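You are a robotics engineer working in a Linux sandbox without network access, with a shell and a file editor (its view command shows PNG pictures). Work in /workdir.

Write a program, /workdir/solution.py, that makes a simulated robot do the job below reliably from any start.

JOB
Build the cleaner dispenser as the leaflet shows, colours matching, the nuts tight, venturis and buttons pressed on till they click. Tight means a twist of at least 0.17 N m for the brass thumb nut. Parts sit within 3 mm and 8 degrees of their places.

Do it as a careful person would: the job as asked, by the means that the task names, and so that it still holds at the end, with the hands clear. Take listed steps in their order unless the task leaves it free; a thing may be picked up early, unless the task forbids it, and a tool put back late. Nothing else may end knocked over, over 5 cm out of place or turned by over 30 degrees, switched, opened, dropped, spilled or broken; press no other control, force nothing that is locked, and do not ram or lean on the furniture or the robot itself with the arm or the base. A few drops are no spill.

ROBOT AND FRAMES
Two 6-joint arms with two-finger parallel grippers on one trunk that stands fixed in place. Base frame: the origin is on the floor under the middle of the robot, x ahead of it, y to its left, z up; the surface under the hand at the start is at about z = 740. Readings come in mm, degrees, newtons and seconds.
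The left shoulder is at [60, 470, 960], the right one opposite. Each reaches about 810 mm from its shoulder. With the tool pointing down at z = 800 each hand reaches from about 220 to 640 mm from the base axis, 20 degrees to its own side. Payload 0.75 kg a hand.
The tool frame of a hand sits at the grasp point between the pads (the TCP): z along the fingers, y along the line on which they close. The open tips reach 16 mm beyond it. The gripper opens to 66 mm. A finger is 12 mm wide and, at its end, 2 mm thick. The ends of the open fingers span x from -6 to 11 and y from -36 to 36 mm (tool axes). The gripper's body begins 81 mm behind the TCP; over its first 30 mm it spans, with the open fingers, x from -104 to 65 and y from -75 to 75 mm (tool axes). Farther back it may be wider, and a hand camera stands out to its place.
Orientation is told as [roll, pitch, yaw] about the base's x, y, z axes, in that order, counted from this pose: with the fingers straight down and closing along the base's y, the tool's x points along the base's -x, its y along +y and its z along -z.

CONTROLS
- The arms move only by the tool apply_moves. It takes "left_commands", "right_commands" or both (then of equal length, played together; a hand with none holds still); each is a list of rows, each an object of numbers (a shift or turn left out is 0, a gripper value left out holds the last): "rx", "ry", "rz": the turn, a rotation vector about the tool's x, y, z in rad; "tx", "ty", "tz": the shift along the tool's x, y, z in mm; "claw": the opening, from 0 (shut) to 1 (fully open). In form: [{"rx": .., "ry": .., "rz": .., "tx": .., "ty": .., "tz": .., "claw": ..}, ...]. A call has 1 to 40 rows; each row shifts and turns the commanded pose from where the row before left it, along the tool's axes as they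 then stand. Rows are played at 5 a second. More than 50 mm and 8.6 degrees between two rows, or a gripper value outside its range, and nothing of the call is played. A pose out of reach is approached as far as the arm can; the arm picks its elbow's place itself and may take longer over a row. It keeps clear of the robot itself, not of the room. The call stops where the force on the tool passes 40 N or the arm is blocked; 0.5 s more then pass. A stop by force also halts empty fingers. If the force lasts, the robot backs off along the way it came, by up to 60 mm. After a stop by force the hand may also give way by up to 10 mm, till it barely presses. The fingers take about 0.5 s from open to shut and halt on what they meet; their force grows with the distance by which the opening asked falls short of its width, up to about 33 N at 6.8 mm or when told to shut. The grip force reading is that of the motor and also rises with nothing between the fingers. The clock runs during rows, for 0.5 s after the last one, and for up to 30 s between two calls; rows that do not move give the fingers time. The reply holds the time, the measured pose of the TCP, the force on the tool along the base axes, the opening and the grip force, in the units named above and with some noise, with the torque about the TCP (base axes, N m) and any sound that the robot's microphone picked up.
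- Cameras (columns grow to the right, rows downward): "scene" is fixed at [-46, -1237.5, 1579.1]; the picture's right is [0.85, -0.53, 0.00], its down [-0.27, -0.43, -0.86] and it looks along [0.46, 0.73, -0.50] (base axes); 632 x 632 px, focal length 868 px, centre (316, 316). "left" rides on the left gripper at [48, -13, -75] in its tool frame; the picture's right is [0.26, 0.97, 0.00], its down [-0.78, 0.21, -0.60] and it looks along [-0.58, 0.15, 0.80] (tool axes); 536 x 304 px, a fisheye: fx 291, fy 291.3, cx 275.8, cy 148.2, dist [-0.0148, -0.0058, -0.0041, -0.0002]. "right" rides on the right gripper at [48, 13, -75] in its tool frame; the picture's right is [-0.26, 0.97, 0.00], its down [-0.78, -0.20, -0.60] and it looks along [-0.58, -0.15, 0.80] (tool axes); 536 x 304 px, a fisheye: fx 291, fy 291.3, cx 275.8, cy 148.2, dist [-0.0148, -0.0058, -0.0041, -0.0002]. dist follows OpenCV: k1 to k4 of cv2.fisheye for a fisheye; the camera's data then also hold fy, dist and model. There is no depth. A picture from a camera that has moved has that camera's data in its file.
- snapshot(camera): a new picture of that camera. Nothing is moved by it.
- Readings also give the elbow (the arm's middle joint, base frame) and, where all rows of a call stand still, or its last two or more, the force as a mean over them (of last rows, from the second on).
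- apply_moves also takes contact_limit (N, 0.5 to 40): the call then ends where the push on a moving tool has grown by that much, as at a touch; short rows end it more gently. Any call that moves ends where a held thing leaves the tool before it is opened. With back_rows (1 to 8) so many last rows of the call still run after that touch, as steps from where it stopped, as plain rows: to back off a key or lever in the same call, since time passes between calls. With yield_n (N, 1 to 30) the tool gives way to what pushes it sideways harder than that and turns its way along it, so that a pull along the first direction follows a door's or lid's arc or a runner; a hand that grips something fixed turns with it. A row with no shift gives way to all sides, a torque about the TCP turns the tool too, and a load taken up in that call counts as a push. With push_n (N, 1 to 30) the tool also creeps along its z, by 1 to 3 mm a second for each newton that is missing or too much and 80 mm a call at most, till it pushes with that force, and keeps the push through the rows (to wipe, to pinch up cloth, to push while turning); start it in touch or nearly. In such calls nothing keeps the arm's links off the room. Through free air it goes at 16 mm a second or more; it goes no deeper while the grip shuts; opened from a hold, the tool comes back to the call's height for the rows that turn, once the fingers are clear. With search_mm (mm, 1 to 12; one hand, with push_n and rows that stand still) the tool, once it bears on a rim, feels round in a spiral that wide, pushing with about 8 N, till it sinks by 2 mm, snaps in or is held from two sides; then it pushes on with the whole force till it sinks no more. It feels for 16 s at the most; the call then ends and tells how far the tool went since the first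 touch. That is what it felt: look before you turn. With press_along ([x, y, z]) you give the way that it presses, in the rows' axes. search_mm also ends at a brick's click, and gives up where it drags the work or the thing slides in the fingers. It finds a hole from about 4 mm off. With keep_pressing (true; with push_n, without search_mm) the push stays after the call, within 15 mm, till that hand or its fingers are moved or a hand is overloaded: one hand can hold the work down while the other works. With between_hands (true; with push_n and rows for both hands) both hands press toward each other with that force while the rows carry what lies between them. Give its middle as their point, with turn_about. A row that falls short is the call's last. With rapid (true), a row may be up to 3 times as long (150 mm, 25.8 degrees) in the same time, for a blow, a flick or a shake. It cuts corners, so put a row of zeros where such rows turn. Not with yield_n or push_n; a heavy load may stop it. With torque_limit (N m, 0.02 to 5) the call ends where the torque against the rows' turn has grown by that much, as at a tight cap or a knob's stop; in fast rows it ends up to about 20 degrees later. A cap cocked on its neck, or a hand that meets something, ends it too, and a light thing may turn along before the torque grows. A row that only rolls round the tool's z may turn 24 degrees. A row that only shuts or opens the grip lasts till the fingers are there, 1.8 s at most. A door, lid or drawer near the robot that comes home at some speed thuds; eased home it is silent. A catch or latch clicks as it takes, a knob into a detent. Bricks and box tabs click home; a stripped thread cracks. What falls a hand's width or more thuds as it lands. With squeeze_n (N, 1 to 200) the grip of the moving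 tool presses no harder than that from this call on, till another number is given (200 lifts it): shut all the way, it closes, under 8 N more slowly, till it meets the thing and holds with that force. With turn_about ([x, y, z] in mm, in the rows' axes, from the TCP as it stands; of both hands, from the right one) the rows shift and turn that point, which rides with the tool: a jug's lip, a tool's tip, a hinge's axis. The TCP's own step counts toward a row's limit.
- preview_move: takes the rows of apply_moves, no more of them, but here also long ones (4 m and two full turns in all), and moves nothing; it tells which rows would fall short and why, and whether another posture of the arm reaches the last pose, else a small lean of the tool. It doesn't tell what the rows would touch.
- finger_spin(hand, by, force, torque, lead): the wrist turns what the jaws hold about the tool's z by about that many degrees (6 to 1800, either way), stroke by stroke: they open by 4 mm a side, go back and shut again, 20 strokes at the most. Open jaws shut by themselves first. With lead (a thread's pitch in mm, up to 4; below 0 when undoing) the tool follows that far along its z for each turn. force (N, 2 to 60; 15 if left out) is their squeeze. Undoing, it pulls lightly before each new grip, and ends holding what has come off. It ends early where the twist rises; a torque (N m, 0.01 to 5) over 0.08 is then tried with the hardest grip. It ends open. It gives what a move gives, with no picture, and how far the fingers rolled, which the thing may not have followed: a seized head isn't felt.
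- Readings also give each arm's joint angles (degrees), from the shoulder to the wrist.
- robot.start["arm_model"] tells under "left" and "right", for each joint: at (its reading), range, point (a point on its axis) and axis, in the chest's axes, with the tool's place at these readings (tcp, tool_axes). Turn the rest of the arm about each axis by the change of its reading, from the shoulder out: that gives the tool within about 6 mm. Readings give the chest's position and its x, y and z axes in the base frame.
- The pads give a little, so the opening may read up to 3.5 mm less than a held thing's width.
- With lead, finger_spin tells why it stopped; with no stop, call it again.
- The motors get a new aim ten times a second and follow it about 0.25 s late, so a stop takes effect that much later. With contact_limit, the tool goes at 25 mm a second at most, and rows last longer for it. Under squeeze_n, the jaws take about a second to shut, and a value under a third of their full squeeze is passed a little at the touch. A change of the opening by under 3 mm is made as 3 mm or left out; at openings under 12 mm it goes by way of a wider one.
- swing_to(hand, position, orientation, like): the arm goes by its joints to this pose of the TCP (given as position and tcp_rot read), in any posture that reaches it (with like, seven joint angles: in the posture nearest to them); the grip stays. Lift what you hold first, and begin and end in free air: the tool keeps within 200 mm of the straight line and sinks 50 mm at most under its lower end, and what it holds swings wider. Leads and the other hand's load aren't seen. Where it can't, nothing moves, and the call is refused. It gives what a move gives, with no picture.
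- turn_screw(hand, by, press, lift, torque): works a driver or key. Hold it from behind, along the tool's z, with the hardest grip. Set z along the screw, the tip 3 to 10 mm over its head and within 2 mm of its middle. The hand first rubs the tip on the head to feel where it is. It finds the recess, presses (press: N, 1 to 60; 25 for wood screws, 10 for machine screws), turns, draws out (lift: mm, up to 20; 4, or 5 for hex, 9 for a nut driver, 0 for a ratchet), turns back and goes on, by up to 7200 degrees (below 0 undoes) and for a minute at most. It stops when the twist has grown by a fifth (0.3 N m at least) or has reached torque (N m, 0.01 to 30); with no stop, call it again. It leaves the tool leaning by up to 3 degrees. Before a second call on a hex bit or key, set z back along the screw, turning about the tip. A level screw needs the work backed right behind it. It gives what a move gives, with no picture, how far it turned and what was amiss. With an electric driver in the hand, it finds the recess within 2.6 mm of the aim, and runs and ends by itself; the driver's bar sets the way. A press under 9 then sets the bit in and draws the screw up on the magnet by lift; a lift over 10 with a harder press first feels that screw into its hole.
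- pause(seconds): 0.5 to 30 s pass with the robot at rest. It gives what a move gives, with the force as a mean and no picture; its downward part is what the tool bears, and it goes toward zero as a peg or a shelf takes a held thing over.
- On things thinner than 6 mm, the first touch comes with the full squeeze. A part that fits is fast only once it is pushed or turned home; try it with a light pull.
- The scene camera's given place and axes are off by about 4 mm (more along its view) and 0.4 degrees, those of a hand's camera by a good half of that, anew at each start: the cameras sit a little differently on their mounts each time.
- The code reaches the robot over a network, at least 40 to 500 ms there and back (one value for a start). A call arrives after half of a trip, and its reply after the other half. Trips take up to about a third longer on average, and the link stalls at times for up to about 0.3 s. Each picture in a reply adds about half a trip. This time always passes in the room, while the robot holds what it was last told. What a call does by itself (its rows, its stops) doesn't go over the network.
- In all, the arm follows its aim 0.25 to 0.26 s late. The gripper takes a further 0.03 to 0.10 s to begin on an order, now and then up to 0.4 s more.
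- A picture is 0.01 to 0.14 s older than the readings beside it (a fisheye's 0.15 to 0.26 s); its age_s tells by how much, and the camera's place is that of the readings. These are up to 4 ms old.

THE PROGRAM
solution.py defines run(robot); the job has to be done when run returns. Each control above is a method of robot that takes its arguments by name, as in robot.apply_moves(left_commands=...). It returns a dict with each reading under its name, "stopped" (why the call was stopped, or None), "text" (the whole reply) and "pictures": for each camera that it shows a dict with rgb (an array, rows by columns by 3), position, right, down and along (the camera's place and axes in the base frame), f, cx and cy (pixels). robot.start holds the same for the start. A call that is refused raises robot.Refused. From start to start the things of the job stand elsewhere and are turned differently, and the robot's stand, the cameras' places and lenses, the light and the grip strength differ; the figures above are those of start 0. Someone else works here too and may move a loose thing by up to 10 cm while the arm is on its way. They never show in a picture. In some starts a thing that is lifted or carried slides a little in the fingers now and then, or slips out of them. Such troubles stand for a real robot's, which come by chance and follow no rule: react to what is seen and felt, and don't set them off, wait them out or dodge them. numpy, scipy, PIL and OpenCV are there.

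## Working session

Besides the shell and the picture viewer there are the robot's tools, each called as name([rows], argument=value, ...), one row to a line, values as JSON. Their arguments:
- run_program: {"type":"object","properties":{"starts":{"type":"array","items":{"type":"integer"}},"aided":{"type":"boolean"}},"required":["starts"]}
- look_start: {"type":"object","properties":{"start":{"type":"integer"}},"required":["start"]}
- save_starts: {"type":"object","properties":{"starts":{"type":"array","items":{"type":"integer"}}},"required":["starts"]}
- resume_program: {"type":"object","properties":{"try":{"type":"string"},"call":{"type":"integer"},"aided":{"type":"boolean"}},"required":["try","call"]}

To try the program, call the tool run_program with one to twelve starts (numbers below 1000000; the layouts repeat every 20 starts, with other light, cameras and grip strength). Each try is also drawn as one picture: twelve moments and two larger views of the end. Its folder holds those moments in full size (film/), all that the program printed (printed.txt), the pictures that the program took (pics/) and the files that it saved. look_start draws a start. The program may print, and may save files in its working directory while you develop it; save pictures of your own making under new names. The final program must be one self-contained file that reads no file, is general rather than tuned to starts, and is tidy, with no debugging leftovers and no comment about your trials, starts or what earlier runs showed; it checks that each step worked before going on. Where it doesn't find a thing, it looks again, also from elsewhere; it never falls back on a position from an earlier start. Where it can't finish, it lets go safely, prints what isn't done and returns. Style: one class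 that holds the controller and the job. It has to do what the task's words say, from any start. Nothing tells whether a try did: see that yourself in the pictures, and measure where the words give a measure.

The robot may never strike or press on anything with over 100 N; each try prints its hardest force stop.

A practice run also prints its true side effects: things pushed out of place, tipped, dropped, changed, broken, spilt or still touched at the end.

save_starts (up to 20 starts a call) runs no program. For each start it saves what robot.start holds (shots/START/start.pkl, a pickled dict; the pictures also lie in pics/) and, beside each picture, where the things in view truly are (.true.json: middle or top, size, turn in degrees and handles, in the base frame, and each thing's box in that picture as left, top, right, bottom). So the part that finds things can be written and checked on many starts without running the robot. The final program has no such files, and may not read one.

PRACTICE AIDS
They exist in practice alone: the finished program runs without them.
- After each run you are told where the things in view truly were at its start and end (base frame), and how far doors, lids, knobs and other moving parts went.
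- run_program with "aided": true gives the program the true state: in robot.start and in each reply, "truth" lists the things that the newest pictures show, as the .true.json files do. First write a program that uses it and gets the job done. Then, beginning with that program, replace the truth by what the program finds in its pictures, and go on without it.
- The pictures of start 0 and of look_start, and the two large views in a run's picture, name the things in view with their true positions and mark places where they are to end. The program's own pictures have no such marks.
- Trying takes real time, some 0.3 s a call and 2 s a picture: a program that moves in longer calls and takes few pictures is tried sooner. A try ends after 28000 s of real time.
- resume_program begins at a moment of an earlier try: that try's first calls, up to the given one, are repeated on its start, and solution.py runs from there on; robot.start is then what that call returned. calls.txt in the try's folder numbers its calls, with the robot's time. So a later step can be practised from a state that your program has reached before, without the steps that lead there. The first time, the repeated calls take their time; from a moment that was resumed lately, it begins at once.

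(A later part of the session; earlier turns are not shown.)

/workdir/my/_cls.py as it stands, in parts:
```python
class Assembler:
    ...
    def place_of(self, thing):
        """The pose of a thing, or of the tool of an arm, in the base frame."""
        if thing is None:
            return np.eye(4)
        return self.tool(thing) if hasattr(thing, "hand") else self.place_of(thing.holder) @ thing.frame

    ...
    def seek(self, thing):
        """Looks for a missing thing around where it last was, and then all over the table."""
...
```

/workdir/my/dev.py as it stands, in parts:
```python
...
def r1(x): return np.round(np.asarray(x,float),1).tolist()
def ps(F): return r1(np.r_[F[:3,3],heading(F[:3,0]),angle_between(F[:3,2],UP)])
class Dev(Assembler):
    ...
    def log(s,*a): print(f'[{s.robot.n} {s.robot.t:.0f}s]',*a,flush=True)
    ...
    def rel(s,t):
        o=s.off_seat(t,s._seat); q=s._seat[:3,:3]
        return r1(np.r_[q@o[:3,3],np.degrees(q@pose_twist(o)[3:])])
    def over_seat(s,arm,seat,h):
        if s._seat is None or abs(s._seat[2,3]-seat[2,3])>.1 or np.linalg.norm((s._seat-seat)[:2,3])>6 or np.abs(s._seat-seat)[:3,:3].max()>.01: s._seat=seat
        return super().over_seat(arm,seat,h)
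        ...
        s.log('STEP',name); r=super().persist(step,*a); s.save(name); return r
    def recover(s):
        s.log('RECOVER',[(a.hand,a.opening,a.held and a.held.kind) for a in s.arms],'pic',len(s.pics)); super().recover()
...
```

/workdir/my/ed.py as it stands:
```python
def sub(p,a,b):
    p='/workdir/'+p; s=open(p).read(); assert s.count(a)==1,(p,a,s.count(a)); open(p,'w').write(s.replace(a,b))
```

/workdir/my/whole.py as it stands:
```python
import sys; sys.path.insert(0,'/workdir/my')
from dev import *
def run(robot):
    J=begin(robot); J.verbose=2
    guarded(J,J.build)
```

```bash
cd /workdir; cat src/g_plan.py src/h_handle.py src/i_job.py
```

```text
    # ------------------------------------------------------------ planning

    def obstacles(self, without=()):
        """The surface points of what lies about, and the middle and size of each thing."""
        things = [thing for thing in self.known() if not hasattr(thing.holder, "hand") and not any(thing is other for other in without)]
        return [(carry(self.place_of(thing), thing.solid.skin), carry(self.place_of(thing), thing.solid.middle), thing.solid.extent)
                for thing in things]

    def gaps(self, tool, opening, obstacles, load=None):
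        """How near the hand, with its load, comes to the table and to each obstacle."""
        gaps, from_base = [lowest_point(tool, opening) - TABLE], inverse(tool)
        for points, middle, extent in obstacles:
            if np.linalg.norm(middle - tool[:3, 3]) < extent + 170:
                points = carry(from_base, points)
                gaps.append(hand_gap(points, opening))
                if load is not None:
                    gaps.append(box_gap(carry(inverse(load.frame), points), load.solid))
        return np.array(gaps)

    def pose_cost(self, arm, tool, width, obstacles):
        """How awkward and how tight a pose is for gripping or letting go."""
        cost = strain(arm, tool)
        if cost < np.inf:
            gaps = self.gaps(tool, room_for(width), obstacles)
            cost += np.inf if gaps.min() < 0.4 else (np.maximum(6 - gaps, 0) ** 2).sum() / 5
        return cost

    def best_release(self, arm, thing, frame, goal, width, obstacles):
        """The cost and the turn with which a thing, held like this, is best put in a place."""
        return min(((self.pose_cost(arm, place @ inverse(frame), width, obstacles), place) for place in alike(thing, goal)),
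                   key=lambda option: option[0])

    def choose_grasp(self, arm, thing, goal, fitting=False):
        """The best grasp for taking a thing to a goal, or None."""
        here, now, later = self.place_of(thing), self.obstacles(), self.obstacles([thing])
        releases, best = {}, None
        for number, grasp in enumerate(grasps_of(thing.kind)):
            if fitting and not suits_fitting(thing.kind, grasp):
                continue
            if strain(arm, here @ grasp.frame) + grasp.cost >= (best.cost if best else np.inf):
                continue
            key = grasp.tilt if thing.kind in ROUND_KINDS else number
            if key not in releases:
                releases[key] = self.best_release(arm, thing, inverse(grasp.frame), goal, grasp.width, later)[0]
            grasp.cost += releases[key] + self.pose_cost(arm, here @ grasp.frame, grasp.width, now)
            if grasp.cost < (best.cost if best else np.inf):
                best = grasp
        return best

    def choose_arm(self, thing, goal):
        """The arm with the best grasp, and that grasp."""
        options = [(arm, self.choose_grasp(arm, thing, goal)) for arm in self.arms]
        return min(options, key=lambda option: option[1].cost if option[1] else np.inf)

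    def free_places(self, arm, thing, avoid=(), target=None):
        """Places on the table for a thing, clear of the others and of some points, the roomiest and nearest first."""
        here = self.place_of(thing)
        points = np.vstack([points for points, _, _ in self.obstacles([thing])] + [np.reshape(avoid, (-1, 3))])
        spots = np.mgrid[230:640:15, -600:420:15].reshape(2, -1).T
        yaw = -90.0 if thing.kind in ("venturi", "cover") else 0.0
        outline = carry(standing(0, 0, yaw), thing.solid.skin)[::7, :2]
        room = cKDTree(points[:, :2]).query(spots[:, None] + outline, distance_upper_bound=60)[0].min(1)
        away = np.linalg.norm(spots - arm.shoulder[:2], axis=1)
        cost = np.linalg.norm(spots - (here[:2, 3] if target is None else target), axis=1) / 6 - np.minimum(room, 45)
        usable = np.flatnonzero((room > 18) & (away > 300) & (away < REACH - 20))
        return [standing(*spots[k], yaw) for k in usable[cost[usable].argsort()][:12]]

    # ------------------------------------------------------------ handling

    def insist(self, stopped):
        if stopped:
            raise RuntimeError(stopped)

    def persist(self, step, *arguments):
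        """Does a step, taking it up again after each setback."""
        for tries_left in range(7, -1, -1):
            try:
                return step(*arguments)
            except RuntimeError as setback:
                print(f"setback: {setback}")
                self.recover()
                if not tries_left:
                    raise

    def recover(self):
        """Notes what has slipped from the fingers and lifts the hands off the work."""
        self.call("pause", seconds=0.5)
        for arm in self.arms:
            if arm.held and arm.opening < 3:
                self.lose(arm.held)
                arm.held, self.upset = None, True
            tool = self.tool(arm)
            if tool[2, 3] < TABLE + 110:
                self.glide(arm, shift(0, 0, 25) @ tool, step=15)

    def travel(self, arm, goal, opening=None):
        """Goes up, across and down to a pose, only as high as the things on the way ask for."""
        start, obstacles, load = self.tool(arm), self.obstacles(), arm.held
        width = max(arm.opening, opening or 0)
        angles = self.angles_for(arm, goal, upright_angles(arm, goal))
        corners = [start, goal]
        if abs(angles[5] - arm.angles[5]) > np.radians(120):
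            corners.insert(1, links(arm, (angles + arm.angles) / 2 + arm.offsets)[0])
        for level in range(25, 130, 20) if load else (115,):
            raised_corners = []
            for tool in corners:
                low = min(lowest_point(tool, width), carry(tool @ load.frame, load.solid.skin)[:, 2].min() if load else np.inf)
                raised_corners.append(shift(0, 0, max(0.0, TABLE + level - low)) @ tool)
            path = [tool for ends in zip(raised_corners, raised_corners[1:]) for tool in between(*ends, 15, 6)]
            if all(self.gaps(tool, width, obstacles, load).min() > 14 for tool in path):
                break
        waypoints = [tool for tool in raised_corners if not any(np.allclose(tool, end) for end in (start, goal))]
        self.insist(self.glide(arm, *waypoints, goal, rest=2, opening=opening))

    def approach(self, arm, goal, at, opening=None):
        """Travels to a pose in free air, and learns there how the joints lag."""
        self.travel(arm, self.lead_in(arm, goal, at), opening)
        self.insist(self.settle(arm, goal, learning=0.85))

    def park(self, arm):
        self.travel(arm, arm.parked, FULL_OPENING)

    def arm_for(self, thing):
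        return self.left if thing.kind in LEFT_HAND_KINDS else self.right

    def take_turn(self, arm):
        """Sends the other arm out of the way."""
        other = self.arms[arm is self.left]
        if np.linalg.norm(self.miss(other, other.parked, PAD)) > 40:
            self.park(other)

    def seek(self, thing):
        """Looks for a missing thing around where it last was, and then all over the table."""
        arm = self.arm_for(thing) if thing.last is None else self.arms[bool(thing.last[1] < 0)]
        for distance, angles in ((230, (0, 0, 0)), (320, (10, 30, 0)), (320, (10, -30, 0))):
            if thing.frame is None and thing.last is not None:
                self.take_turn(arm)
                self.review(self.look_at(arm, np.r_[thing.last[:2], TABLE], distance, *angles))
        for looker in (arm, self.arms[arm is self.left]):
            if thing.frame is None:
                self.take_turn(looker)
                self.survey(looker, [thing])
        if thing.frame is None:
            for other in self.known():
                if other.holder is None and paint_of(other.colour) == paint_of(thing.colour) != "plain":
                    self.lose(other)
            raise RuntimeError(f"a {thing.kind} is not to be found")

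    def pick(self, arm, thing, grasp):
        """Takes a thing after a last look at it."""
        expected = self.place_of(thing)
        self.approach(arm, hover_over(expected @ grasp.frame), PAD, room_for(grasp.width))
        self.loosen(thing, table_spread(thing, expected) * np.array([0.5, 0.5, 0, 0.5, 0.5, 0.4]))
        self.review(self.look(arm), thing, needed=True)
        if thing.frame is None or np.linalg.norm(pose_twist(inverse(expected) @ self.place_of(thing)) * [1, 1, 1, 50, 50, 50]) > 12:
            raise RuntimeError(f"the {thing.kind} is not where it was")
        self.align(arm, self.place_of(thing) @ grasp.frame, PAD, 1.5)
        frame = inverse(self.tool(arm)) @ self.place_of(thing)
        self.set_fingers(arm, 0)
        if not -4.5 < arm.opening - grasp.width < 2:
            self.set_fingers(arm, room_for(grasp.width))
            self.lose(thing)
            raise RuntimeError(f"the fingers did not close on the {thing.kind}")
        point = carry(frame, grasp.point)
        across = frame[:3, :3] @ grasp.frame[:3, 1] if grasp.flat else unit([0, 1, 0] - frame[1, 2] * frame[:3, 2])
        axes = turn(np.cross(across, [0, 1, 0])) @ frame[:3, :3]
        arm.held, arm.grasp = thing, grasp
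        spin = 2.5 if thing.kind not in ROUND_KINDS and not grasp.flat else 0.4
        self.put_down(thing, arm, pose(axes, point * [1, 0, 1] - axes @ grasp.point), [0.8, 0.25, 0.8, spin, 2, spin], point)

    def let_go(self, arm, holder, frame, spread):
        """Opens the fingers, notes where the thing should now be and lifts the hand off it."""
        thing, arm.held = arm.held, None
        self.put_down(thing, holder, frame, spread, carry(frame, thing.solid.middle))
        self.set_fingers(arm, room_for(arm.grasp.width))
        self.lift_off(arm)

    def lift_off(self, arm):
        tool = self.tool(arm)
        self.glide(arm, shift(0, 0, 12) @ tool, hover_over(tool), step=15, rest=2)

    def inspect(self, arm):
        """Looks at how the held thing sits, which may have slid."""
        view = self.look(arm)
        seen = self.remeasure(view, arm.held, [3, 0.3, 3, 1, 8, 1 if arm.grasp.flat else 6])
        return view, seen or self.remeasure(view, arm.held, [6, 0.5, 6, 3, 20, 10])

    def set_down(self, arm, place):
        """Puts the held thing on the table."""
        thing = arm.held
        place = self.best_release(arm, thing, thing.frame, place, arm.grasp.width, self.obstacles())[1]
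        self.travel(arm, shift(0, 0, 22) @ place @ inverse(thing.frame))
        self.inspect(arm)
        goal = shift(0, 0, -0.5) @ place @ inverse(thing.frame)
        self.insist(self.glide(arm, self.lead_in(arm, goal, PAD)))
        self.settle(arm, goal)
        frame = levelled(self.place_of(thing))
        self.let_go(arm, None, frame, table_spread(thing, frame))
        self.review(self.look(arm), thing)

    def lay_down(self, arm):
        """Frees a hand of what it holds."""
        self.take_turn(arm)
        self.set_down(arm, self.free_places(arm, arm.held)[0])

    def move_aside(self, thing, avoid=(), target=None):
        """Sets a thing upright on a free place, clear of some points and near to a target."""
        usual = self.arm_for(thing)
        for arm in (usual, self.arms[usual is self.left]):
            for place in self.free_places(arm, thing, avoid, target):
                grasp = self.choose_grasp(arm, thing, place)
                if grasp:
                    self.take_turn(arm)
                    self.pick(arm, thing, grasp)
                    return self.set_down(arm, place)
        self.lose(thing)
        raise RuntimeError(f"no way to move the {thing.kind}")

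    # ------------------------------------------------------------ making room

    def swept(self, thing, goal):
        """The points that a thing passes over on its way to a goal."""
        return np.vstack([carry(partway(thing.frame, goal, share), thing.solid.skin[::3]) for share in np.linspace(0, 1, 12)])

    def in_the_way(self, zone, margin, mover):
        tree = cKDTree(zone[:, :2])
        return [thing for thing in self.known() if thing.holder is None and thing.kind not in ("chassis", "rack") and thing is not mover
                and tree.query(carry(thing.frame, thing.solid.skin)[:, :2])[0].min() < margin]

    def clear_way(self, mover, goal, margin):
        """Puts aside whatever a thing would meet on its way to a goal."""
        zone = self.swept(mover, goal)
        for arm in self.arms:
            if arm.held:
                self.lay_down(arm)
        while True:
            for thing in self.things:
                if thing is not self.rack:
                    self.seek(thing)
            blockers = self.in_the_way(zone, margin, mover)
            if not blockers:
                return
            self.move_aside(min(blockers, key=lambda blocker: blocker.frame[0, 3]), zone)

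    def draw_chassis_near(self):
        """Drags the chassis, stretch by stretch, to where both arms reach it from above."""
        chassis, goal = self.chassis, standing(*BUILD_PLACE, -90)
        for attempt in range(6):
            off = pose_twist(inverse(goal) @ chassis.frame)
            if np.linalg.norm(off * [0.7, 1, 0, 0, 0, 45]) < 6 + 3 * attempt:
                return
            self.clear_way(chassis, goal, 16)
            stop = partway(chassis.frame, goal, 1 / np.ceil(np.linalg.norm(off[:2]) / LONGEST_DRAG))
            arm, grasp = self.choose_arm(chassis, stop)
            self.insist(grasp is None and "no way to take the chassis")
            self.take_turn(arm)
            self.approach(arm, shift(0, 0, 15) @ hover_over(chassis.frame @ grasp.frame), PAD, room_for(grasp.width))
            if self.measure(self.look(arm), chassis):
                self.drag_chassis(arm, grasp, stop)
            self.find_chassis(arm)
        raise RuntimeError("the chassis does not come to its place")

    def drag_chassis(self, arm, grasp, goal):
        self.align(arm, self.chassis.frame @ grasp.frame @ shift(-4, 0, 0), PAD, 2.5)
        self.set_fingers(arm, 0)
        grip = inverse(self.chassis.frame) @ self.tool(arm)
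        for force in DRAGGING_FORCES:
            way = (goal @ grip - self.tool(arm))[:3, 3] * [1, 1, 0]
            if self.glide(arm, goal @ grip, step=15, force=force * unit(way), rest=3):
                break
            if np.linalg.norm(self.miss(arm, goal @ grip, PAD)[:2]) < 6:
                break
        self.chassis.frame = levelled(self.tool(arm) @ inverse(grip))
        self.relax(arm)
        self.set_fingers(arm, room_for(grasp.width))

    def draw_cover_near(self):
        """Rakes the cover in with the open fingers till it can be taken from above."""
        arm, cover = self.right, self.cover
        for _ in range(4):
            self.lose(cover)
            self.seek(cover)
            outward = (cover.frame[:3, 3] - arm.shoulder) * [1, 1, 0]
            if np.linalg.norm(outward) < REACH - 8:
                return self.clear_way(cover, cover.frame, 12)
            across = cover.frame[:3, 1] * np.sign(cover.frame[:3, 1] @ outward)
            pull = np.linalg.norm(outward) - REACH + 20
            self.clear_way(cover, shift(*-pull * across) @ cover.frame, 18)
            self.take_turn(arm)
            self.rake(arm, across, pull)
        raise RuntimeError("the cover does not come within reach")

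    def rake(self, arm, across, pull):
        cover = self.cover

        def behind(gap, tilt):
            return pose(leaning(heading(across), tilt), cover.frame[:3, 3] + (cover.solid.high[1] + gap) * across + 7 * UP) @ shift(*-FINGERTIP)

        tilt = min(range(8, 60, 2), key=lambda tilt: strain(arm, behind(24, tilt)))
        touching = 5 + 7 * np.tan(np.radians(tilt + 11))
        self.approach(arm, raised(arm, behind(touching + 8, tilt), 30, FINGERTIP), FINGERTIP, FULL_OPENING)
        self.loosen(cover, [1.5, 1.5, 0, 0, 0, 1])
        self.review(self.look(arm), cover, needed=True)
        if cover.frame is None:
            raise RuntimeError("the cover is not where it was")
        self.align(arm, behind(touching + 8, tilt), FINGERTIP, 2.5)
        self.glide(arm, behind(touching - pull, tilt), step=10, rest=3)
        tool = self.tool(arm)
        cover.frame = shift(*across * (across @ (tool - behind(touching, tilt))[:3, 3])) @ cover.frame
        self.glide(arm, shift(*8 * across + 25 * UP) @ tool, step=10)

    def get_ready(self):
        for arm in self.arms:
            self.relax(arm)
            self.park(arm)
        self.find_chassis(self.left)
        for arm in self.arms:
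            self.calibrate(arm, CALIBRATION_VIEWS)
            self.survey(arm, [thing for thing in self.things if self.arm_for(thing) is arm], 3)
```

```bash
cd /workdir; cat src/j_fit.py src/k_nut.py src/l_build.py; cat my/build.py my/v.py my/st.py my/lg.sh
```

```text
    # ------------------------------------------------------------ fitting

    def off_seat(self, thing, seat):
        """Where a thing is, counted from its seat on the chassis."""
        return inverse(self.chassis.frame @ seat) @ self.place_of(thing)

    def over_seat(self, arm, seat, height):
        """The pose of the tool with the held thing so high over its seat."""
        thing = arm.held
        level = min(height, SEATS["cover"][1] - 4 - seat[2, 3] if thing is self.cover else 0)
        return raised(arm, self.chassis.frame @ seat @ shift(0, 0, level) @ inverse(thing.frame), height - level, thing.frame[:3, 3])

    def check_chassis(self, view):
        if not self.remeasure(view, self.chassis, [6, 6, 0, 0, 0, 2]):
            self.find_chassis(view.arm)
            raise RuntimeError("the chassis has moved")

    def height_over(self, arm, seat):
        return self.off_seat(arm.held, seat)[2, 3]

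    def feel_in(self, arm):
        """Lets the held thing, which bears on a rim, feel around for its opening."""
        self.play_aims(arm, [], rest=3, push_n=8, search_mm=4, press_along=(-self.tool(arm)[2, :3]).tolist())
        self.relax(arm)

    def offer(self, arm, seat):
        """Lets the held thing down till it has entered its place. Gives the seat, turned to suit."""
        thing = arm.held
        entry = SEATS[thing.kind][1] - seat[2, 3]
        seat = inverse(self.chassis.frame) @ self.best_release(
            arm, thing, thing.frame, self.chassis.frame @ seat, arm.grasp.width, self.obstacles())[1]
        self.approach(arm, self.over_seat(arm, seat, entry + 9), thing.frame[:3, 3])
        for attempt, (x, y) in enumerate(TRIAL_SHIFTS):
            view, seen = self.inspect(arm)
            self.insist(not seen and f"the {thing.kind} is not to be seen in the fingers")
            self.check_chassis(view)
            trial = shift(x, y - 1.1 * (thing.kind == "venturi"), 0) @ seat
            self.align(arm, self.over_seat(arm, trial, entry + 3), thing.frame[:3, 3], 0.7)
            self.insist(self.settle(arm, self.over_seat(arm, trial, entry - 6)))
            if self.height_over(arm, seat) > entry - 2.5 and (attempt or thing.kind == "venturi"):
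                self.feel_in(arm)
            if self.height_over(arm, seat) < entry - 2.5:
                return seat
            self.glide(arm, shift(0, 0, 10) @ self.tool(arm), step=6)
        raise RuntimeError(f"the {thing.kind} does not enter its place")

    def lower(self, arm, seat):
        """Lets the held thing down to its seat in short steps, feeling its way where it catches."""
        catches = 0
        while catches < 4:
            goal = max(self.height_over(arm, seat) - 9, -1.5)
            self.insist(self.settle(arm, self.over_seat(arm, seat, goal)))
            height = self.height_over(arm, seat)
            if goal == -1.5 and height < (6 if arm.held.kind in PRESS_POINTS else 2.3):
                return
            if height > goal + 3.5:
                catches += 1
                self.feel_in(arm)
        raise RuntimeError(f"the {arm.held.kind} does not go down")

    def press_home(self, arm):
        """Presses down, harder and harder, till it clicks."""
        angles = arm.angles
        for force in PRESSING_FORCES[:3] if arm.held else PRESSING_FORCES:
            if self.has_clicked() or self.swing(arm, pressing_aim(arm, angles, force)):
                break

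    def press_on_top(self, thing):
        """Presses on a part with the fingertips of the handier arm."""
        height, opening, azimuths = PRESS_POINTS[thing.kind]
        obstacles = self.obstacles([thing])

        def touch(azimuth, tilt, above):
            return levelled(self.place_of(thing), self.place_of(thing)[2, 3] + height + above) @ pose(leaning(azimuth, tilt), [0, 0, 0]) @ shift(*-FINGERTIP)

        cost, arm, way = min(((self.pose_cost(arm, touch(*way, 0), opening - 13, obstacles) + way[1] / 2, arm, way)
                              for arm in self.arms for way in product(azimuths, range(0, 25, 4))), key=lambda option: option[0])
        if cost == np.inf:
            raise RuntimeError(f"no way to press the {thing.kind}")
        self.take_turn(arm)
        self.approach(arm, raised(arm, touch(*way, 0), 25, FINGERTIP), FINGERTIP, opening)
        view = self.look(arm)
        self.check_chassis(view)
        self.measure(view, thing)
        self.align(arm, raised(arm, touch(*way, 0), 14, FINGERTIP), FINGERTIP, 1.0)
        self.insist(self.settle(arm, raised(arm, touch(*way, 0), -3, FINGERTIP)))
        self.press_home(arm)
        self.relax(arm)
        self.lift_off(arm)

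    def has_clicked(self):
        return any(word in line for line in self.heard.splitlines() if line.startswith("heard") for word in ("snap", "click"))

    def leave_seated(self, arm, seat):
        """Lets go of a thing on its seat and looks whether it sits there."""
        thing = arm.held
        self.relax(arm)
        self.let_go(arm, self.chassis, seat, [0.7, 0.7, 0.5, 1, 1, 0.1 if thing.kind in ROUND_KINDS else 1])
        thing.solid = make_solid(pieces_of("seated piston" if thing.kind == "piston" else thing.kind, thing.colour))
        for swerve in (None, 35, -35):
            view = self.look(arm) if swerve is None else self.look_at(arm, carry(self.chassis.frame, seat[:3, 3]), 150, 5, swerve)
            self.measure(view, self.chassis)
            seen = self.share_shown(view, thing) > 0.6 if thing.kind == "piston" else self.remeasure(view, thing, [2, 2, 5, 6, 6, 0])
            off = self.off_seat(thing, seat)
            thing.seated = bool(seen) and np.linalg.norm(off[:3, 3]) < 2.5 and angle_between(off[:3, 2], UP) < 6
            if thing.seated:
                return
        thing.solid = make_solid(pieces_of(thing.kind, thing.colour))
        if not self.remeasure(view, thing, [5, 5, 12, 12, 12, 5]):
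            self.lose(thing)
            self.upset = True
        raise RuntimeError(f"the {thing.kind} does not sit in its place")

    def fetch(self, arm, parts, seat):
        """Takes up the handiest of some parts, or the one that lies amiss on the chassis; if none is handy, one is set nearer first."""
        if parts[0] is self.cover and self.cover.holder is None:
            self.draw_cover_near()
        for _ in range(3):
            for thing in parts:
                self.seek(thing)
            near = [thing for thing in parts if thing.holder is self.chassis] or parts
            options = [(thing, self.choose_grasp(arm, thing, self.chassis.frame @ seat, fitting=True)) for thing in near]
            thing, grasp = min(options, key=lambda option: (option[1].cost if option[1] else np.inf, self.place_of(option[0])[0, 3]))
            if grasp:
                self.take_turn(arm)
                return self.pick(arm, thing, grasp)
            self.move_aside(thing, target=arm.parked[:2, 3] * [1.2, 0.65])
        raise RuntimeError(f"no way to take the {thing.kind}")

    def seat_for(self, kind, x):
        if kind == "tip":
            venturi = min((thing for thing in self.things if thing.kind == "venturi"), key=lambda thing: abs(thing.frame[0, 3] - x))
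            return shift(*carry(venturi.frame, [0, 0, 32])[:2], SEATS[kind][0])
        return shift(x, VENTURI_ROW if kind == "venturi" else VALVE_ROW, SEATS[kind][0] + THREAD_LENGTH * (kind == "nut"))

    def seat_part(self, parts, seat):
        """Brings one of some like parts to its seat."""
        arm = self.arm_for(parts[0])
        if arm.held and arm.held.kind != "tip":
            self.lay_down(arm)
        if not arm.held:
            self.fetch(arm, parts, seat)
        self.heard = ""
        seat = self.offer(arm, seat)
        self.lower(arm, seat)
        if arm.held.kind in PRESS_POINTS and arm.grasp.tilt < 10:
            self.press_home(arm)
        self.leave_seated(arm, seat)

    def install(self, kind, colour, x):
        """One step of the leaflet."""
        parts = [thing for thing in self.things if (thing.kind, thing.colour) == (kind, colour) and not thing.fitted]
        if not any(thing.seated for thing in parts):
            self.seat_part(parts, self.seat_for(kind, x))
        thing = max(parts, key=lambda thing: thing.seated)
        if kind in PRESS_POINTS and not self.has_clicked():
            self.press_on_top(thing)
            self.insist(not self.has_clicked() and f"the {kind} has not clicked")
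        if kind == "nut":
            self.tighten(thing)
        thing.fitted = True

    # ------------------------------------------------------------ tightening

    def around_nut(self, arm, nut, degrees, above=0.0):
        """The tool at a nut, rolled clockwise. Only the wrist's joints have to move to keep the pads' middle on the nut."""
        wrist = carry(self.place_of(nut), (WRIST + FINGERTIP[2] + 3.5 + above) * UP)
        axes = leaning(bearing(arm, wrist), 0) @ about_z(degrees) @ turn([0, -PAD[0] / (WRIST + PAD[2]), 0])
        return pose(axes, wrist + WRIST * axes[:, 2])

    def roll_aim(self, arm, nut, degrees, above=0.0):
        tool = self.around_nut(arm, nut, degrees, above)
        return aim_for(arm, self.angles_for(arm, tool, upright_angles(arm, tool)), 0)

    def grip_nut(self, arm, nut, degrees):
        """Rolls the open fingers to an angle above a nut, looks how far it has got and grips it."""
        self.insist(self.swing(arm, self.roll_aim(arm, nut, degrees, 20)))
        self.loosen(self.chassis, [1, 1, 0, 0, 0, 0.4])
        self.loosen(nut, [0, 0, 1, 0, 0, 0])
        if not self.measure(self.look(arm), nut):
            raise RuntimeError("the nut is not to be seen on its stud")
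        self.align(arm, self.around_nut(arm, nut, degrees), PAD, 1.6)
        self.set_fingers(arm, 0)
        if abs(arm.opening - NUT_WIDTH) > 2:
            raise RuntimeError("the fingers did not close on the nut")

    def turn_nut(self, arm, nut, sweep, limit):
        """One stroke of the wrist, so many degrees to either side. Tells whether the twist has reached a limit (N m)."""
        self.grip_nut(arm, nut, -sweep)
        aims = [self.roll_aim(arm, nut, degrees) for degrees in np.linspace(-sweep, sweep, 41)[1:]]
        stopped = self.play_aims(arm, aims, rest=0, torque_limit=limit)
        reached = "torque" in (stopped or "") or arm.torque[2] > limit + WRIST_FRICTION
        self.relax(arm)
        self.set_fingers(arm, room_for(NUT_WIDTH))
        self.glide(arm, shift(0, 0, 20) @ self.tool(arm), step=15)
        self.insist(not reached and stopped)
        return reached

    def tighten(self, nut):
        """Runs a nut down in long strokes, and pulls it tight in slow ones."""
        arm = min(self.arms, key=lambda arm: strain(arm, self.around_nut(arm, nut, 0)))
        self.take_turn(arm)
        self.approach(arm, self.around_nut(arm, nut, 0, 25), PAD, room_for(NUT_WIDTH))
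        self.check_chassis(self.look(arm))
        for stroke in range(12):
            bears = self.turn_nut(arm, nut, LONG_STROKE, SNUG) or stroke > 7
            tight = bears and any(self.turn_nut(arm, nut, SLOW_STROKE, twist) for twist in TIGHT)
            if tight and nut.frame[2, 3] < SEATS["nut"][0] + 4:
                return
        raise RuntimeError("the nut does not get tight")

    # ------------------------------------------------------------ the job

    def build(self):
        steps = list(STEPS)
        try:
            self.persist(self.get_ready)
            self.persist(self.draw_chassis_near)
            for arm in self.arms:
                self.persist(self.calibrate, arm, CALIBRATION_VIEWS[1:3])
            while steps:
                self.persist(self.install, *steps[0])
                steps.pop(0)
            print("The dispenser is built.")
        except RuntimeError as failure:
            print(f"Stopped: {failure}. Not done:", ", ".join(f"{colour} {kind}" for kind, colour, _ in steps))
        for arm in self.arms:
            with suppress(RuntimeError):
                self.persist(self.retire, arm)

    def retire(self, arm):
        """Puts down what a hand still holds and takes it off the work."""
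        if arm.held:
            self.lay_down(arm)
        self.park(arm)
import glob,sys
src=lambda p:[open(f).read() for f in sorted(glob.glob('/workdir/src/'+p))]
text='"""Builds the cleaner dispenser with two arms, guided by the hand cameras."""\n\n'
text+='\n\n\n'.join(s.strip('\n') for s in src('[a-d]_*.py'))+'\n\n\n'
text+='\n\n'.join(s.strip('\n') for s in src('[e-y]_*.py'))+'\n\n\ndef run(robot):\n    Assembler(robot).build()\n'
compile(text,'solution','exec')
open(sys.argv[1] if len(sys.argv)>1 else '/workdir/solution.py','w').write(text); print(text.count('\n'),'lines')
import os; os.environ['OMP_NUM_THREADS']='1'; os.environ['OPENBLAS_NUM_THREADS']='1'
import glob,pickle,sys,time,json
for _f in sorted(glob.glob('/workdir/src/[a-d]_*.py')): exec(compile(open(_f).read(),_f,'exec'))
_cls=''.join(open(_f).read() for _f in sorted(glob.glob('/workdir/src/[e-y]_*.py')))
open('/workdir/my/_cls.py','w').write(_cls) if not os.path.exists('/workdir/my/_cls.py') or open('/workdir/my/_cls.py').read()!=_cls else None
exec(compile(_cls,'/workdir/my/_cls.py','exec'))
from view import sheet
np.set_printoptions(precision=2,suppress=True,linewidth=200)
from view import rundir,load
def draw(p,view,r,s=2,crop=None):
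    im=cv2.resize(np.ascontiguousarray(p['rgb']),None,fx=s,fy=s,interpolation=cv2.INTER_CUBIC)
    for rr in (r if isinstance(r,list) else [r]):
        if rr is None: continue
        for u,t in zip(rr.edges.pixel,rr.trust):
            c=np.round((u+.5)*s-.5).astype(int); cv2.circle(im,tuple(map(int,c)),1,(0,255,0) if t>.5 else (255,0,255),-1)
    return im
import sys,re,glob,os
# per part: grasp tilt/width, number of descents (inspections), seconds
for pat in sys.argv[1:]:
  for d in sorted(glob.glob(f'/workdir/runs/{int(pat):03d}_start*'),key=lambda d:int(d.split('start')[1])):
    f=d+'/log.txt' if os.path.exists(d+'/log.txt') else d+'/printed.txt'
    out=[]; cur=None
    for l in open(f):
        m=re.match(r'\[(\d+) (\d+)s\] STEP install_(\w+?)_',l)
        if m: cur=dict(k=m[3][:3],t=int(m[2]),n=0,g='',sb=0); continue
        if not cur: continue
        m=re.search(r'pick \w+ (\w+).*tilt (\d+) w ([\d.]+)',l)
        if m and m[1][:3]==cur['k']: cur['g']=m[2]+('n' if m[3]=='17' else ''); cur['n']=0; cur['held']=1
        if 'leaving' in l: cur['held']=0
        if cur.get('held') and re.search(r'see \d+ chassis',l): cur['n']+=1
        if l.startswith('setback'): cur['sb']+=1
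        m=re.match(r'\[(\d+) (\d+)s\] (CK install|STEP retire)',l)
        if m: out.append(f"{cur['k']}{cur['g']}"+(f"x{cur['n']}" if cur['n']!=1 else '')+'!'*cur['sb']); cur=None
    print(d.split('/')[-1],' '.join(out))
#!/bin/bash
# lg.sh RUN.START FROM TO  : log lines between call numbers, without sightings of bystanders
r=$(printf "%03d" ${1%.*}); d=/workdir/runs/${r}_start${1#*.}; f=$d/log.txt; [ -f $f ] || f=$d/printed.txt
awk -v a=$2 -v b=$3 '/^\[[0-9]+ /{n=substr($1,2)+0} n>=a&&n<=b' $f | grep -Ev "${4:-XXXX}" | sed 's/; the commanded pose.*//; s/| stopped.*| /| /' | cut -c1-${5:-160}
```

```bash
cd /workdir; cat src/c_vision.py
```

```text
# ---------------------------------------------------------------- cameras

def make_view(picture):
    """A picture with its lens, ready for measuring."""
    rgb = np.asarray(picture["rgb"], np.float32)
    axes = np.array([picture["right"], picture["down"], picture["along"]], float).T
    view = SimpleNamespace(
        rgb=cv2.GaussianBlur(rgb, (0, 0), 0.6), size=np.array(rgb.shape[1::-1]), dist=picture.get("dist"),
        focal=np.array([picture["f"], picture.get("fy", picture["f"])], float),
        centre=np.array([picture["cx"], picture["cy"]], float) - 0.5,
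        read=pose(Rotation.from_matrix(axes).as_matrix(), picture["position"]),
        hidden=np.zeros(rgb.shape[:2], bool), balance=np.zeros(3))
    return view


def distort(view, angle):
    return angle * (1 + sum(k * angle ** (2 * i + 2) for i, k in enumerate(view.dist)))


def project(view, points):
    points = np.asarray(points, float)
    if view.dist is None:
        return points[..., :2] / np.maximum(points[..., 2:], 1e-6) * view.focal + view.centre
    radius = np.hypot(points[..., 0], points[..., 1]) + 1e-9
    angle = np.minimum(np.arctan2(radius, points[..., 2]), 1.5)
    return points[..., :2] * (distort(view, angle) / radius)[..., None] * view.focal + view.centre


def sight_lines(view, pixels):
    flat = (np.asarray(pixels, float) - view.centre) / view.focal
    radius = np.hypot(flat[..., 0], flat[..., 1]) + 1e-9
    angles = np.linspace(0, 1.5, 600)
    angle = np.arctan(radius) if view.dist is None else np.interp(radius, distort(view, angles), angles)
    return np.concatenate([flat * (np.sin(angle) / radius)[..., None], np.cos(angle)[..., None]], -1)


def is_shown(view, pixels, border=3):
    inside = np.all((pixels >= border) & (pixels <= view.size - 1 - border), -1)
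    at = np.clip(np.round(pixels).astype(int), 0, view.size - 1)
    return inside & ~view.hidden[at[..., 1], at[..., 0]]


def colours_at(image, pixels):
    grid = pixels.reshape(len(pixels), -1, 2).astype(np.float32)
    found = cv2.remap(image, grid, None, cv2.INTER_LINEAR, borderMode=cv2.BORDER_REPLICATE)
    return found.reshape(pixels.shape[:-1] + (3,))


def tone(rgb):
    """Log brightness and two log colour contrasts, which shade hardly changes."""
    rgb = np.maximum(rgb, 0)
    level = rgb.mean(-1, keepdims=True)
    red, green, blue = np.moveaxis(np.log(rgb + 0.15 * level + 6), -1, 0)
    return np.stack([np.log(level[..., 0] + 8), (red - blue) * 0.707, (2 * green - red - blue) * 0.408], -1)


# ---------------------------------------------------------------- solids

def cast(solid, origin, lines):
    """Where lines from one point first meet a solid: distance, piece and normal."""
    offset = (origin - solid.centre)[None]
    reciprocal = 1 / np.where(np.abs(lines) < 1e-9, 1e-9, lines)[:, None]
    middle, spread = -offset * reciprocal, solid.half[None] * np.abs(reciprocal)
    enter, leave = middle - spread, middle + spread
    enter = np.where(solid.across[None], -np.inf, enter)
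    leave = np.where(solid.across[None], np.inf, leave)
    face = enter.argmax(2)
    near, far = enter.max(2), leave.min(2)
    a = lines ** 2 @ solid.across.T + 1e-12
    b = lines @ (offset[0] * solid.across).T
    c = (offset[0] ** 2 * solid.across).sum(1) - solid.radius ** 2
    root = np.sqrt(np.maximum(b * b - a * c, 0))
    on_barrel = solid.round & ((-b - root) / a > near)
    near = np.where(on_barrel, (-b - root) / a, near)
    far = np.where(solid.round, np.minimum(far, (-b + root) / a), far)
    near = np.where((near < far) & (near > 0), near, np.inf)
    piece = near.argmin(1)
    each = np.arange(len(lines))
    distance = near[each, piece]
    radial = (origin + np.minimum(distance, 1e5)[:, None] * lines - solid.centre[piece]) * solid.across[piece]
    flat = -np.eye(3)[face[each, piece]] * np.sign(lines)
    barrel = on_barrel[each, piece]
    return distance, piece * 4 + np.where(barrel, 3, face[each, piece]), np.where(barrel[:, None], unit(radial), flat)


def outline(solid, origin, step):
    """Points on a solid's edges and contours as seen from a point, an angle of step apart."""
    pieces, spots, tangents = [], [], []
    eye = np.eye(3)
    for index in np.flatnonzero(solid.drawn):
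        half, gap = solid.half[index], step * np.linalg.norm(origin - solid.centre[index])
        toward = origin - solid.centre[index]
        lines = []
        if solid.round[index]:
            axis = int(np.argmin(solid.across[index]))
            first, second, radius = (axis + 1) % 3, (axis + 2) % 3, solid.radius[index]
            angles = np.linspace(0, 2 * np.pi, max(8, int(2 * np.pi * radius / gap)), endpoint=False)[:, None]
            for end in (1, -1) if half[axis] > 0.2 else (1 if toward[axis] > 0 else -1,):
                spots.append(np.cos(angles) * eye[first] + np.sin(angles) * eye[second] + end * eye[axis])
                tangents.append(np.cos(angles) * eye[second] - np.sin(angles) * eye[first])
                pieces.append(np.full(len(angles), index))
            away = np.hypot(toward[first], toward[second])
            if away > radius:
                for side in (1, -1):
                    angle = np.arctan2(toward[second], toward[first]) + side * np.arccos(radius / away)
                    lines.append((np.cos(angle) * eye[first] + np.sin(angle) * eye[second], axis))
        else:
            for axis in range(3):
                first, second = (axis + 1) % 3, (axis + 2) % 3
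                for a, b in ((1, 1), (1, -1), (-1, 1), (-1, -1)):
                    facing = a * toward[first] > half[first] or b * toward[second] > half[second]
                    if facing and (half[2] > 0.2 or axis == 2 or (a if first == 2 else b) > 0):
                        lines.append((a * eye[first] + b * eye[second], axis))
        for base, axis in lines:
            count = int(2 * half[axis] / gap + 0.5)
            along = (np.arange(count)[:, None] + 0.5) / max(count, 1) * 2 - 1
            spots.append(base + along * eye[axis])
            tangents.append(np.tile(eye[axis], (count, 1)))
            pieces.append(np.full(count, index))
    return np.concatenate(pieces), np.concatenate(spots), np.concatenate(tangents)


def render(view, bodies, pixels, up):
    """What the pixels should show, given solids and their poses in the camera's frame."""
    lines = sight_lines(view, pixels)
    depth = np.full(len(lines), np.inf)
    label = np.full(len(lines), -1)
    colour = np.tile(np.array(COLOURS["table"], float), (len(lines), 1))
    for number, (solid, frame) in enumerate(bodies):
        middle = carry(frame, solid.middle)
        near = np.flatnonzero(middle @ middle - np.maximum(lines @ middle, 0) ** 2 < solid.extent ** 2)
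        if len(near):
            distance, face, normal = cast(solid, inverse(frame)[:3, 3], lines[near] @ frame[:3, :3])
            front = distance < depth[near]
            light = 0.72 + 0.28 * (not solid.glints) * normal[front] @ (up @ frame[:3, :3])
            near = near[front]
            depth[near], label[near] = distance[front], number * 1000 + face[front]
            colour[near] = solid.colour[face[front] // 4] * light[:, None]
    return depth, label, colour


def edge_points(view, bodies, chosen, up, spacing):
    """The visible edge points of the chosen bodies, with the colours due on their two sides."""
    rows = []
    for number in chosen:
        solid, frame = bodies[number]
        piece, spot, tangent = outline(solid, inverse(frame)[:3, 3], spacing / view.focal[0])
        point = carry(frame, solid.centre[piece] + spot * solid.half[piece])
        rows.append(np.c_[point, tangent @ frame[:3, :3].T, number * 250 + piece])
    rows = np.vstack(rows)
    rows = rows[(rows[:, 2] > 5) & is_shown(view, project(view, rows[:, :3]))]
    point, pixel = rows[:, :3], project(view, rows[:, :3])
    along = project(view, point + 0.05 * rows[:, 3:6]) - pixel
    normal = unit(along)[:, ::-1] * [1, -1]
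    probes = pixel[:, None] + normal[:, None] * np.array([-2.0, -0.2, 0.2, 2.0])[:, None]
    depth, label, colour = render(view, bodies, probes.reshape(-1, 2), up)
    depth, label, colour = depth.reshape(-1, 4), label.reshape(-1, 4), colour.reshape(-1, 4, 3)
    distance = np.linalg.norm(point, axis=1)
    own = (label[:, 1:3] // 4 == rows[:, 6:7]) & (np.abs(depth[:, 1:3] - distance[:, None]) < 3 + 0.02 * distance[:, None])
    due = tone(colour[:, [0, 3]])
    contrast = np.linalg.norm((due[:, 1] - due[:, 0]) * [1, 2, 2], axis=1)
    clean = np.abs(tone(colour[:, 1:3]) - due).max((1, 2)) < 0.2 + 0.15 * contrast
    keep = own.any(1) & (label[:, 1] != label[:, 2]) & (contrast > 0.2) & clean
    is_open, step = label[:, [0, 3]] < 0, colour[:, 3] - colour[:, 0]
    by_hue = is_open.any(1) & bodies[chosen[0]][0].glints
    step[by_hue] -= step[by_hue].mean(1, keepdims=True)
    return SimpleNamespace(point=point[keep], pixel=pixel[keep], normal=normal[keep], due=due[keep],
                           step=unit(step[keep]), open=is_open[keep], by_hue=by_hue[keep])


def edge_likeness(view, edges, before, after):
    """How well (0 to 1) the tones found on both sides of each edge point fit those that are due."""
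    due, open_side = edges.due[:, None], edges.open[:, None]
    found = np.stack([before, after], 2) - view.balance
    slack = 0.11 + 0.22 * np.linalg.norm(due[..., 1:], axis=-1)
    slack = slack + 0.1 * np.linalg.norm(due[:, :, 0, 1:] - due[:, :, 1, 1:], axis=-1)[..., None]
    hue = np.exp(-0.5 * ((found[..., 1:] - due[..., 1:]) ** 2).sum(-1) / slack ** 2)
    hue = np.where(open_side, 0.3 + 0.7 * hue, hue).prod(-1)
    jump, due_jump = found[:, :, 1] - found[:, :, 0], due[:, :, 1] - due[:, :, 0]
    jump[edges.by_hue, :, 0] = due_jump[edges.by_hue, :, 0] = 0
    bright = np.exp(-0.5 * ((jump[..., 0] - due_jump[..., 0]) / (0.3 + 0.45 * np.abs(due_jump[..., 0]))) ** 2)
    weights = np.array([1.0, 4.0, 4.0])
    share = (jump * due_jump) @ weights / (due_jump ** 2 @ weights)
    return hue * bright * np.clip(share * 3, 0, 1)


def best_shifts(view, edges, reach, count):
    """The shifts of the whole outline in the picture that fit best."""
    stride = 2 if reach < 45 else 3
    line = np.arange(-(int(reach) // stride), int(reach) // stride + 1) * stride
    grid = np.stack(np.meshgrid(line, line), -1).reshape(-1, 2)
    some = slice(None, None, max(1, len(edges.point) // 140))
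    edges = SimpleNamespace(**{name: values[some] for name, values in vars(edges).items()})
    places = edges.pixel[:, None] + grid
    tones = tone(view.rgb).astype(np.float32)
    sides = [colours_at(tones, places + side * edges.normal[:, None]) for side in (-2.5, 2.5)]
    likeness = np.where(is_shown(view, places), edge_likeness(view, edges, *sides), 0.1)
    score = likeness.mean(0) * (1 - 0.25 * (grid ** 2).sum(1) / reach ** 2)
    found = []
    for _ in range(count):
        best = grid[score.argmax()]
        if found and score.max() < 0.7 * found[0][1]:
            break
        found.append((best, score.max()))
        score[np.linalg.norm(grid - best, axis=1) < 7] = -1
    return [best for best, _ in found]


def edge_candidates(view, edges, reach):
    """Along each edge point's normal: where the picture has edges, and how well each fits."""
    offsets = np.arange(-reach - 2, reach + 2.1, 0.5)
    places = edges.pixel[:, None] + edges.normal[:, None] * offsets[:, None]
    aside = edges.normal[:, None, ::-1] * [1, -1]
    profile = sum(colours_at(view.rgb, places + k * aside) for k in (-1, 0, 1)) / 3
    level = (profile * edges.step[:, None]).sum(-1)
    slope = level[:, 2:] - level[:, :-2]
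    left, mid, right = slope[:, 2:-4], slope[:, 3:-3], slope[:, 4:-2]
    peak = (mid > left) & (mid >= right) & (mid > 1.2) & is_shown(view, places[:, 4:-4])
    where = offsets[4:-4] + 0.25 * (left - right) / np.minimum(left + right - 2 * mid, -1e-6) * peak
    tones = tone(profile)
    return where, edge_likeness(view, edges, tones[:, :-8], tones[:, 8:]) * peak


def pixel_jacobian(view, points):
    """How pixels move with a twist of the points in the camera's frame."""
    base = project(view, points)
    by_shift = np.stack([(project(view, points + 0.01 * axis) - base) / 0.01 for axis in np.eye(3)], -1)
    return np.concatenate([by_shift, np.cross(points[:, None], by_shift)], -1)


def settle_outline(view, edges_at, prior, twist):
    """Draws an outline onto the picture's edges, from a first twist."""
    weight_of_prior = np.linalg.inv(prior)
    for reach, widths in ((8, (4, 3, 2.2, 1.6)), (5, (2.2, 1.5, 1.1)), (3, (1.2, 0.9, 0.7, 0.7))):
        edges = edges_at(twist_pose(twist))
        if len(edges.point) < 8:
            return None
        where, likeness = edge_candidates(view, edges, reach)
        slopes = np.einsum("ni,nij->nj", edges.normal, pixel_jacobian(view, edges.point))
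        change = np.zeros(6)
        for width in widths:
            miss = where - (slopes @ change)[:, None]
            share = likeness * np.exp(-0.5 * (miss / width) ** 2)
            total = share.sum(1)
            trust = total / (total + 0.1)
            scale = 1 / (max(width, 0.8) ** 2 * max(1.0, np.sqrt(trust.sum() / 12)))
            miss = (share * miss).sum(1) / (total + 1e-9)
            information = scale * slopes.T @ (slopes * trust[:, None])
            pull = scale * slopes.T @ (trust * miss)
            last = np.linalg.solve(information + weight_of_prior, pull - weight_of_prior @ (twist + change))
            change = change + last
        twist = pose_twist(twist_pose(change) @ twist_pose(twist))
    return SimpleNamespace(twist=twist, information=information, pull=pull - information @ last,
                           quality=float(trust.mean()), support=float(trust.sum()), edges=edges, trust=trust,
                           miss=miss + slopes @ (change - last), surprise=float(twist @ weight_of_prior @ twist))


def fit_outline(view, edges_at, prior, tries=2):
    """Finds the twist (camera frame) that lays an outline on the picture; None if it is out of sight."""
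    edges = edges_at(np.eye(4))
    if len(edges.point) < 8:
        return None
    slopes = pixel_jacobian(view, edges.point)
    mean = slopes.mean(0)
    spread = mean @ prior @ mean.T
    reach = min(3 * np.sqrt(np.linalg.eigvalsh(spread)[1]), 75)
    starts = [np.zeros(2)] if reach < 6 else best_shifts(view, edges, reach, tries)
    gain = prior @ mean.T @ np.linalg.inv(spread + np.eye(2))
    results = [settle_outline(view, edges_at, prior, gain @ start) for start in starts]
    results = [result for result in results if result is not None]
    return max(results, key=lambda r: r.quality * r.support ** 0.25 * np.exp(-r.surprise / 200), default=None)


def fit(view, bodies, chosen, up, prior, tries=2):
    """Fits the chosen bodies as one rigid group, the others hiding what they hide."""
    def edges_at(move):
        moved = [(solid, move @ frame if k in chosen else frame) for k, (solid, frame) in enumerate(bodies)]
        return edge_points(view, moved, chosen, up, 4.0)
    return fit_outline(view, edges_at, prior, tries)


def paints_in(view):
    """For each group of colours, the pixels that show it."""
    tones = tone(view.rgb) - view.balance
    warmth, greenness = tones[..., 1] - 0.02, tones[..., 2] - 0.02
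    hue = np.degrees(np.arctan2(greenness, warmth))
    nearest = np.abs(wrap(hue[..., None] - list(HUES.values()))).argmin(-1)
    strength = np.hypot(warmth, greenness)
    paints = {name: (nearest == k) & (strength > (0.42 if name == "blue" else 0.3)) for k, name in enumerate(HUES)}
    plain = (strength < 0.2) & (warmth > -0.11)
    wire = cv2.morphologyEx(plain.astype(np.uint8), cv2.MORPH_CLOSE, np.ones((5, 5), np.uint8)) > 0
    return dict(paints, brass=paints["yellow"], steel=plain, wire=wire,
                white=plain & (tones[..., 0] > 4.5), black=plain & (tones[..., 0] < 4.62))


def silhouette(view, solid, frame, paint=None):
    """The pixels that a solid covers, or those of its pieces of one paint."""
    mask = np.zeros(view.hidden.shape, np.uint8)
    for own, hull in solid.hulls:
        points = carry(frame, hull)
        points = points[points[:, 2] > 5]
        if paint in (None, own) and len(points):
            cv2.fillConvexPoly(mask, cv2.convexHull(np.round(project(view, points) * 4).astype(np.int32)), 1, shift=2)
    return mask


def grown(mask, pixels):
    return cv2.dilate(mask.astype(np.uint8), np.ones((2 * pixels + 1,) * 2, np.uint8)) > 0


def blobs_in(mask, least):
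    """Each patch of a mask, as its own mask and its middle."""
    opened = cv2.morphologyEx(mask.astype(np.uint8), cv2.MORPH_OPEN, np.ones((2, 2), np.uint8))
    count, labels, stats, middles = cv2.connectedComponentsWithStats(opened)
    return [(labels == k, middles[k]) for k in range(1, count) if stats[k, cv2.CC_STAT_AREA] >= least]


def best_overlap(evidence, mask):
    """The shift that lays a mask on the most evidence, and how much that is."""
    left, top, width, height = cv2.boundingRect(mask)
    if not width:
        return np.zeros(2), 0.0
    slack = max(width, height) // 3 + 2
    window = np.pad(evidence, slack)[top:top + height + 2 * slack, left:left + width + 2 * slack]
    _, most, _, at = cv2.minMaxLoc(cv2.matchTemplate(window, np.float32(mask[top:top + height, left:left + width]), cv2.TM_CCORR))
    return np.array(at, float) - slack, most


def finger_points(points, side, opening):
    points = np.array(points, float)
    points[..., 1] = side * (points[..., 1] + opening / 2)
    return points


def finger_edges(view, tool, opening, contour=None):
    """The fingers' own contour, for a pose of the tool in the camera's frame."""
    contour = np.array(FINGER_CONTOUR if contour is None else contour)
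    points, normals = [], []
    for side in (-1, 1):
        corners = carry(tool, finger_points(contour, side, opening))
        for start, end, count in zip(corners, corners[1:], (22, 7, 22)):
            line = start + np.linspace(0.06, 0.94, count)[:, None] * (end - start)
            along = unit(project(view, line + 0.01 * (end - start)) - project(view, line))
            points.append(line)
            normals.append(along[:, ::-1] * [-side, side])
    points, normals = np.vstack(points), np.vstack(normals)
    count = len(points)
    due = tone(np.array([COLOURS["black"], COLOURS["table"]], float))
    return SimpleNamespace(point=points, pixel=project(view, points), normal=normals, due=np.tile(due, (count, 1, 1)),
                           step=np.full((count, 3), 0.577), open=np.tile([False, True], (count, 1)), by_hue=np.zeros(count, bool))


def finger_mask(view, tool, opening):
    mask = np.zeros(view.hidden.shape, np.uint8)
    for side in (-1, 1):
        for hull in FINGER_HULLS:
            corners = carry(tool, finger_points(hull, side, opening))
            between = corners[:, None, None] + np.linspace(0, 0.5, 4)[:, None] * (corners[None] - corners[:, None])[:, :, None]
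            cv2.fillConvexPoly(mask, cv2.convexHull(np.round(project(view, between.reshape(-1, 3))).astype(np.int32)), 1)
    return grown(mask, 2)
```

```bash
cd /workdir; python3 - <<'E'
import sys; sys.path.insert(0,'my')
from ed import sub
sub('my/dev.py',"    def recover(s):","""    def seek(s,t):
        if t.frame is None: s.log('seek',t.kind,t.colour,t.last is not None and r1(t.last))
        super().seek(t)
    def lose(s,t):
        if t.frame is not None: s.log('  lose',t.kind,t.colour,ps(s.place_of(t)),'pic',len(s.pics)-1)
        super().lose(t)
    def feel_in(s,arm):
        b=s.rel(arm.held); super().feel_in(arm); s.log('    feel_in',b,'->',s.rel(arm.held))
    def recover(s):""")
sub('my/dev.py',"np.linalg.norm((s._seat-seat)[:2,3])>6 or np.abs(s._seat-seat)[:3,:3].max()>.01: s._seat=seat","np.linalg.norm((s._seat-seat)[:2,3])>3 or np.abs(s._seat-seat)[:3,:3].max()>.01: s._seat=seat")
E
cp my/whole.py solution.py; python3 -c "
import sys; sys.path.insert(0,'my')
import dev; print('ok')"; df -h /workdir | tail -1; du -sh runs; free -m
```

```text
ok
/dev/vda        252G  2.7G   79G   4% /
1.1G	runs
               total        used        free      shared  buff/cache   available
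Mem:            3984         362        3246          13         602        3622
Swap:              0           0           0
```

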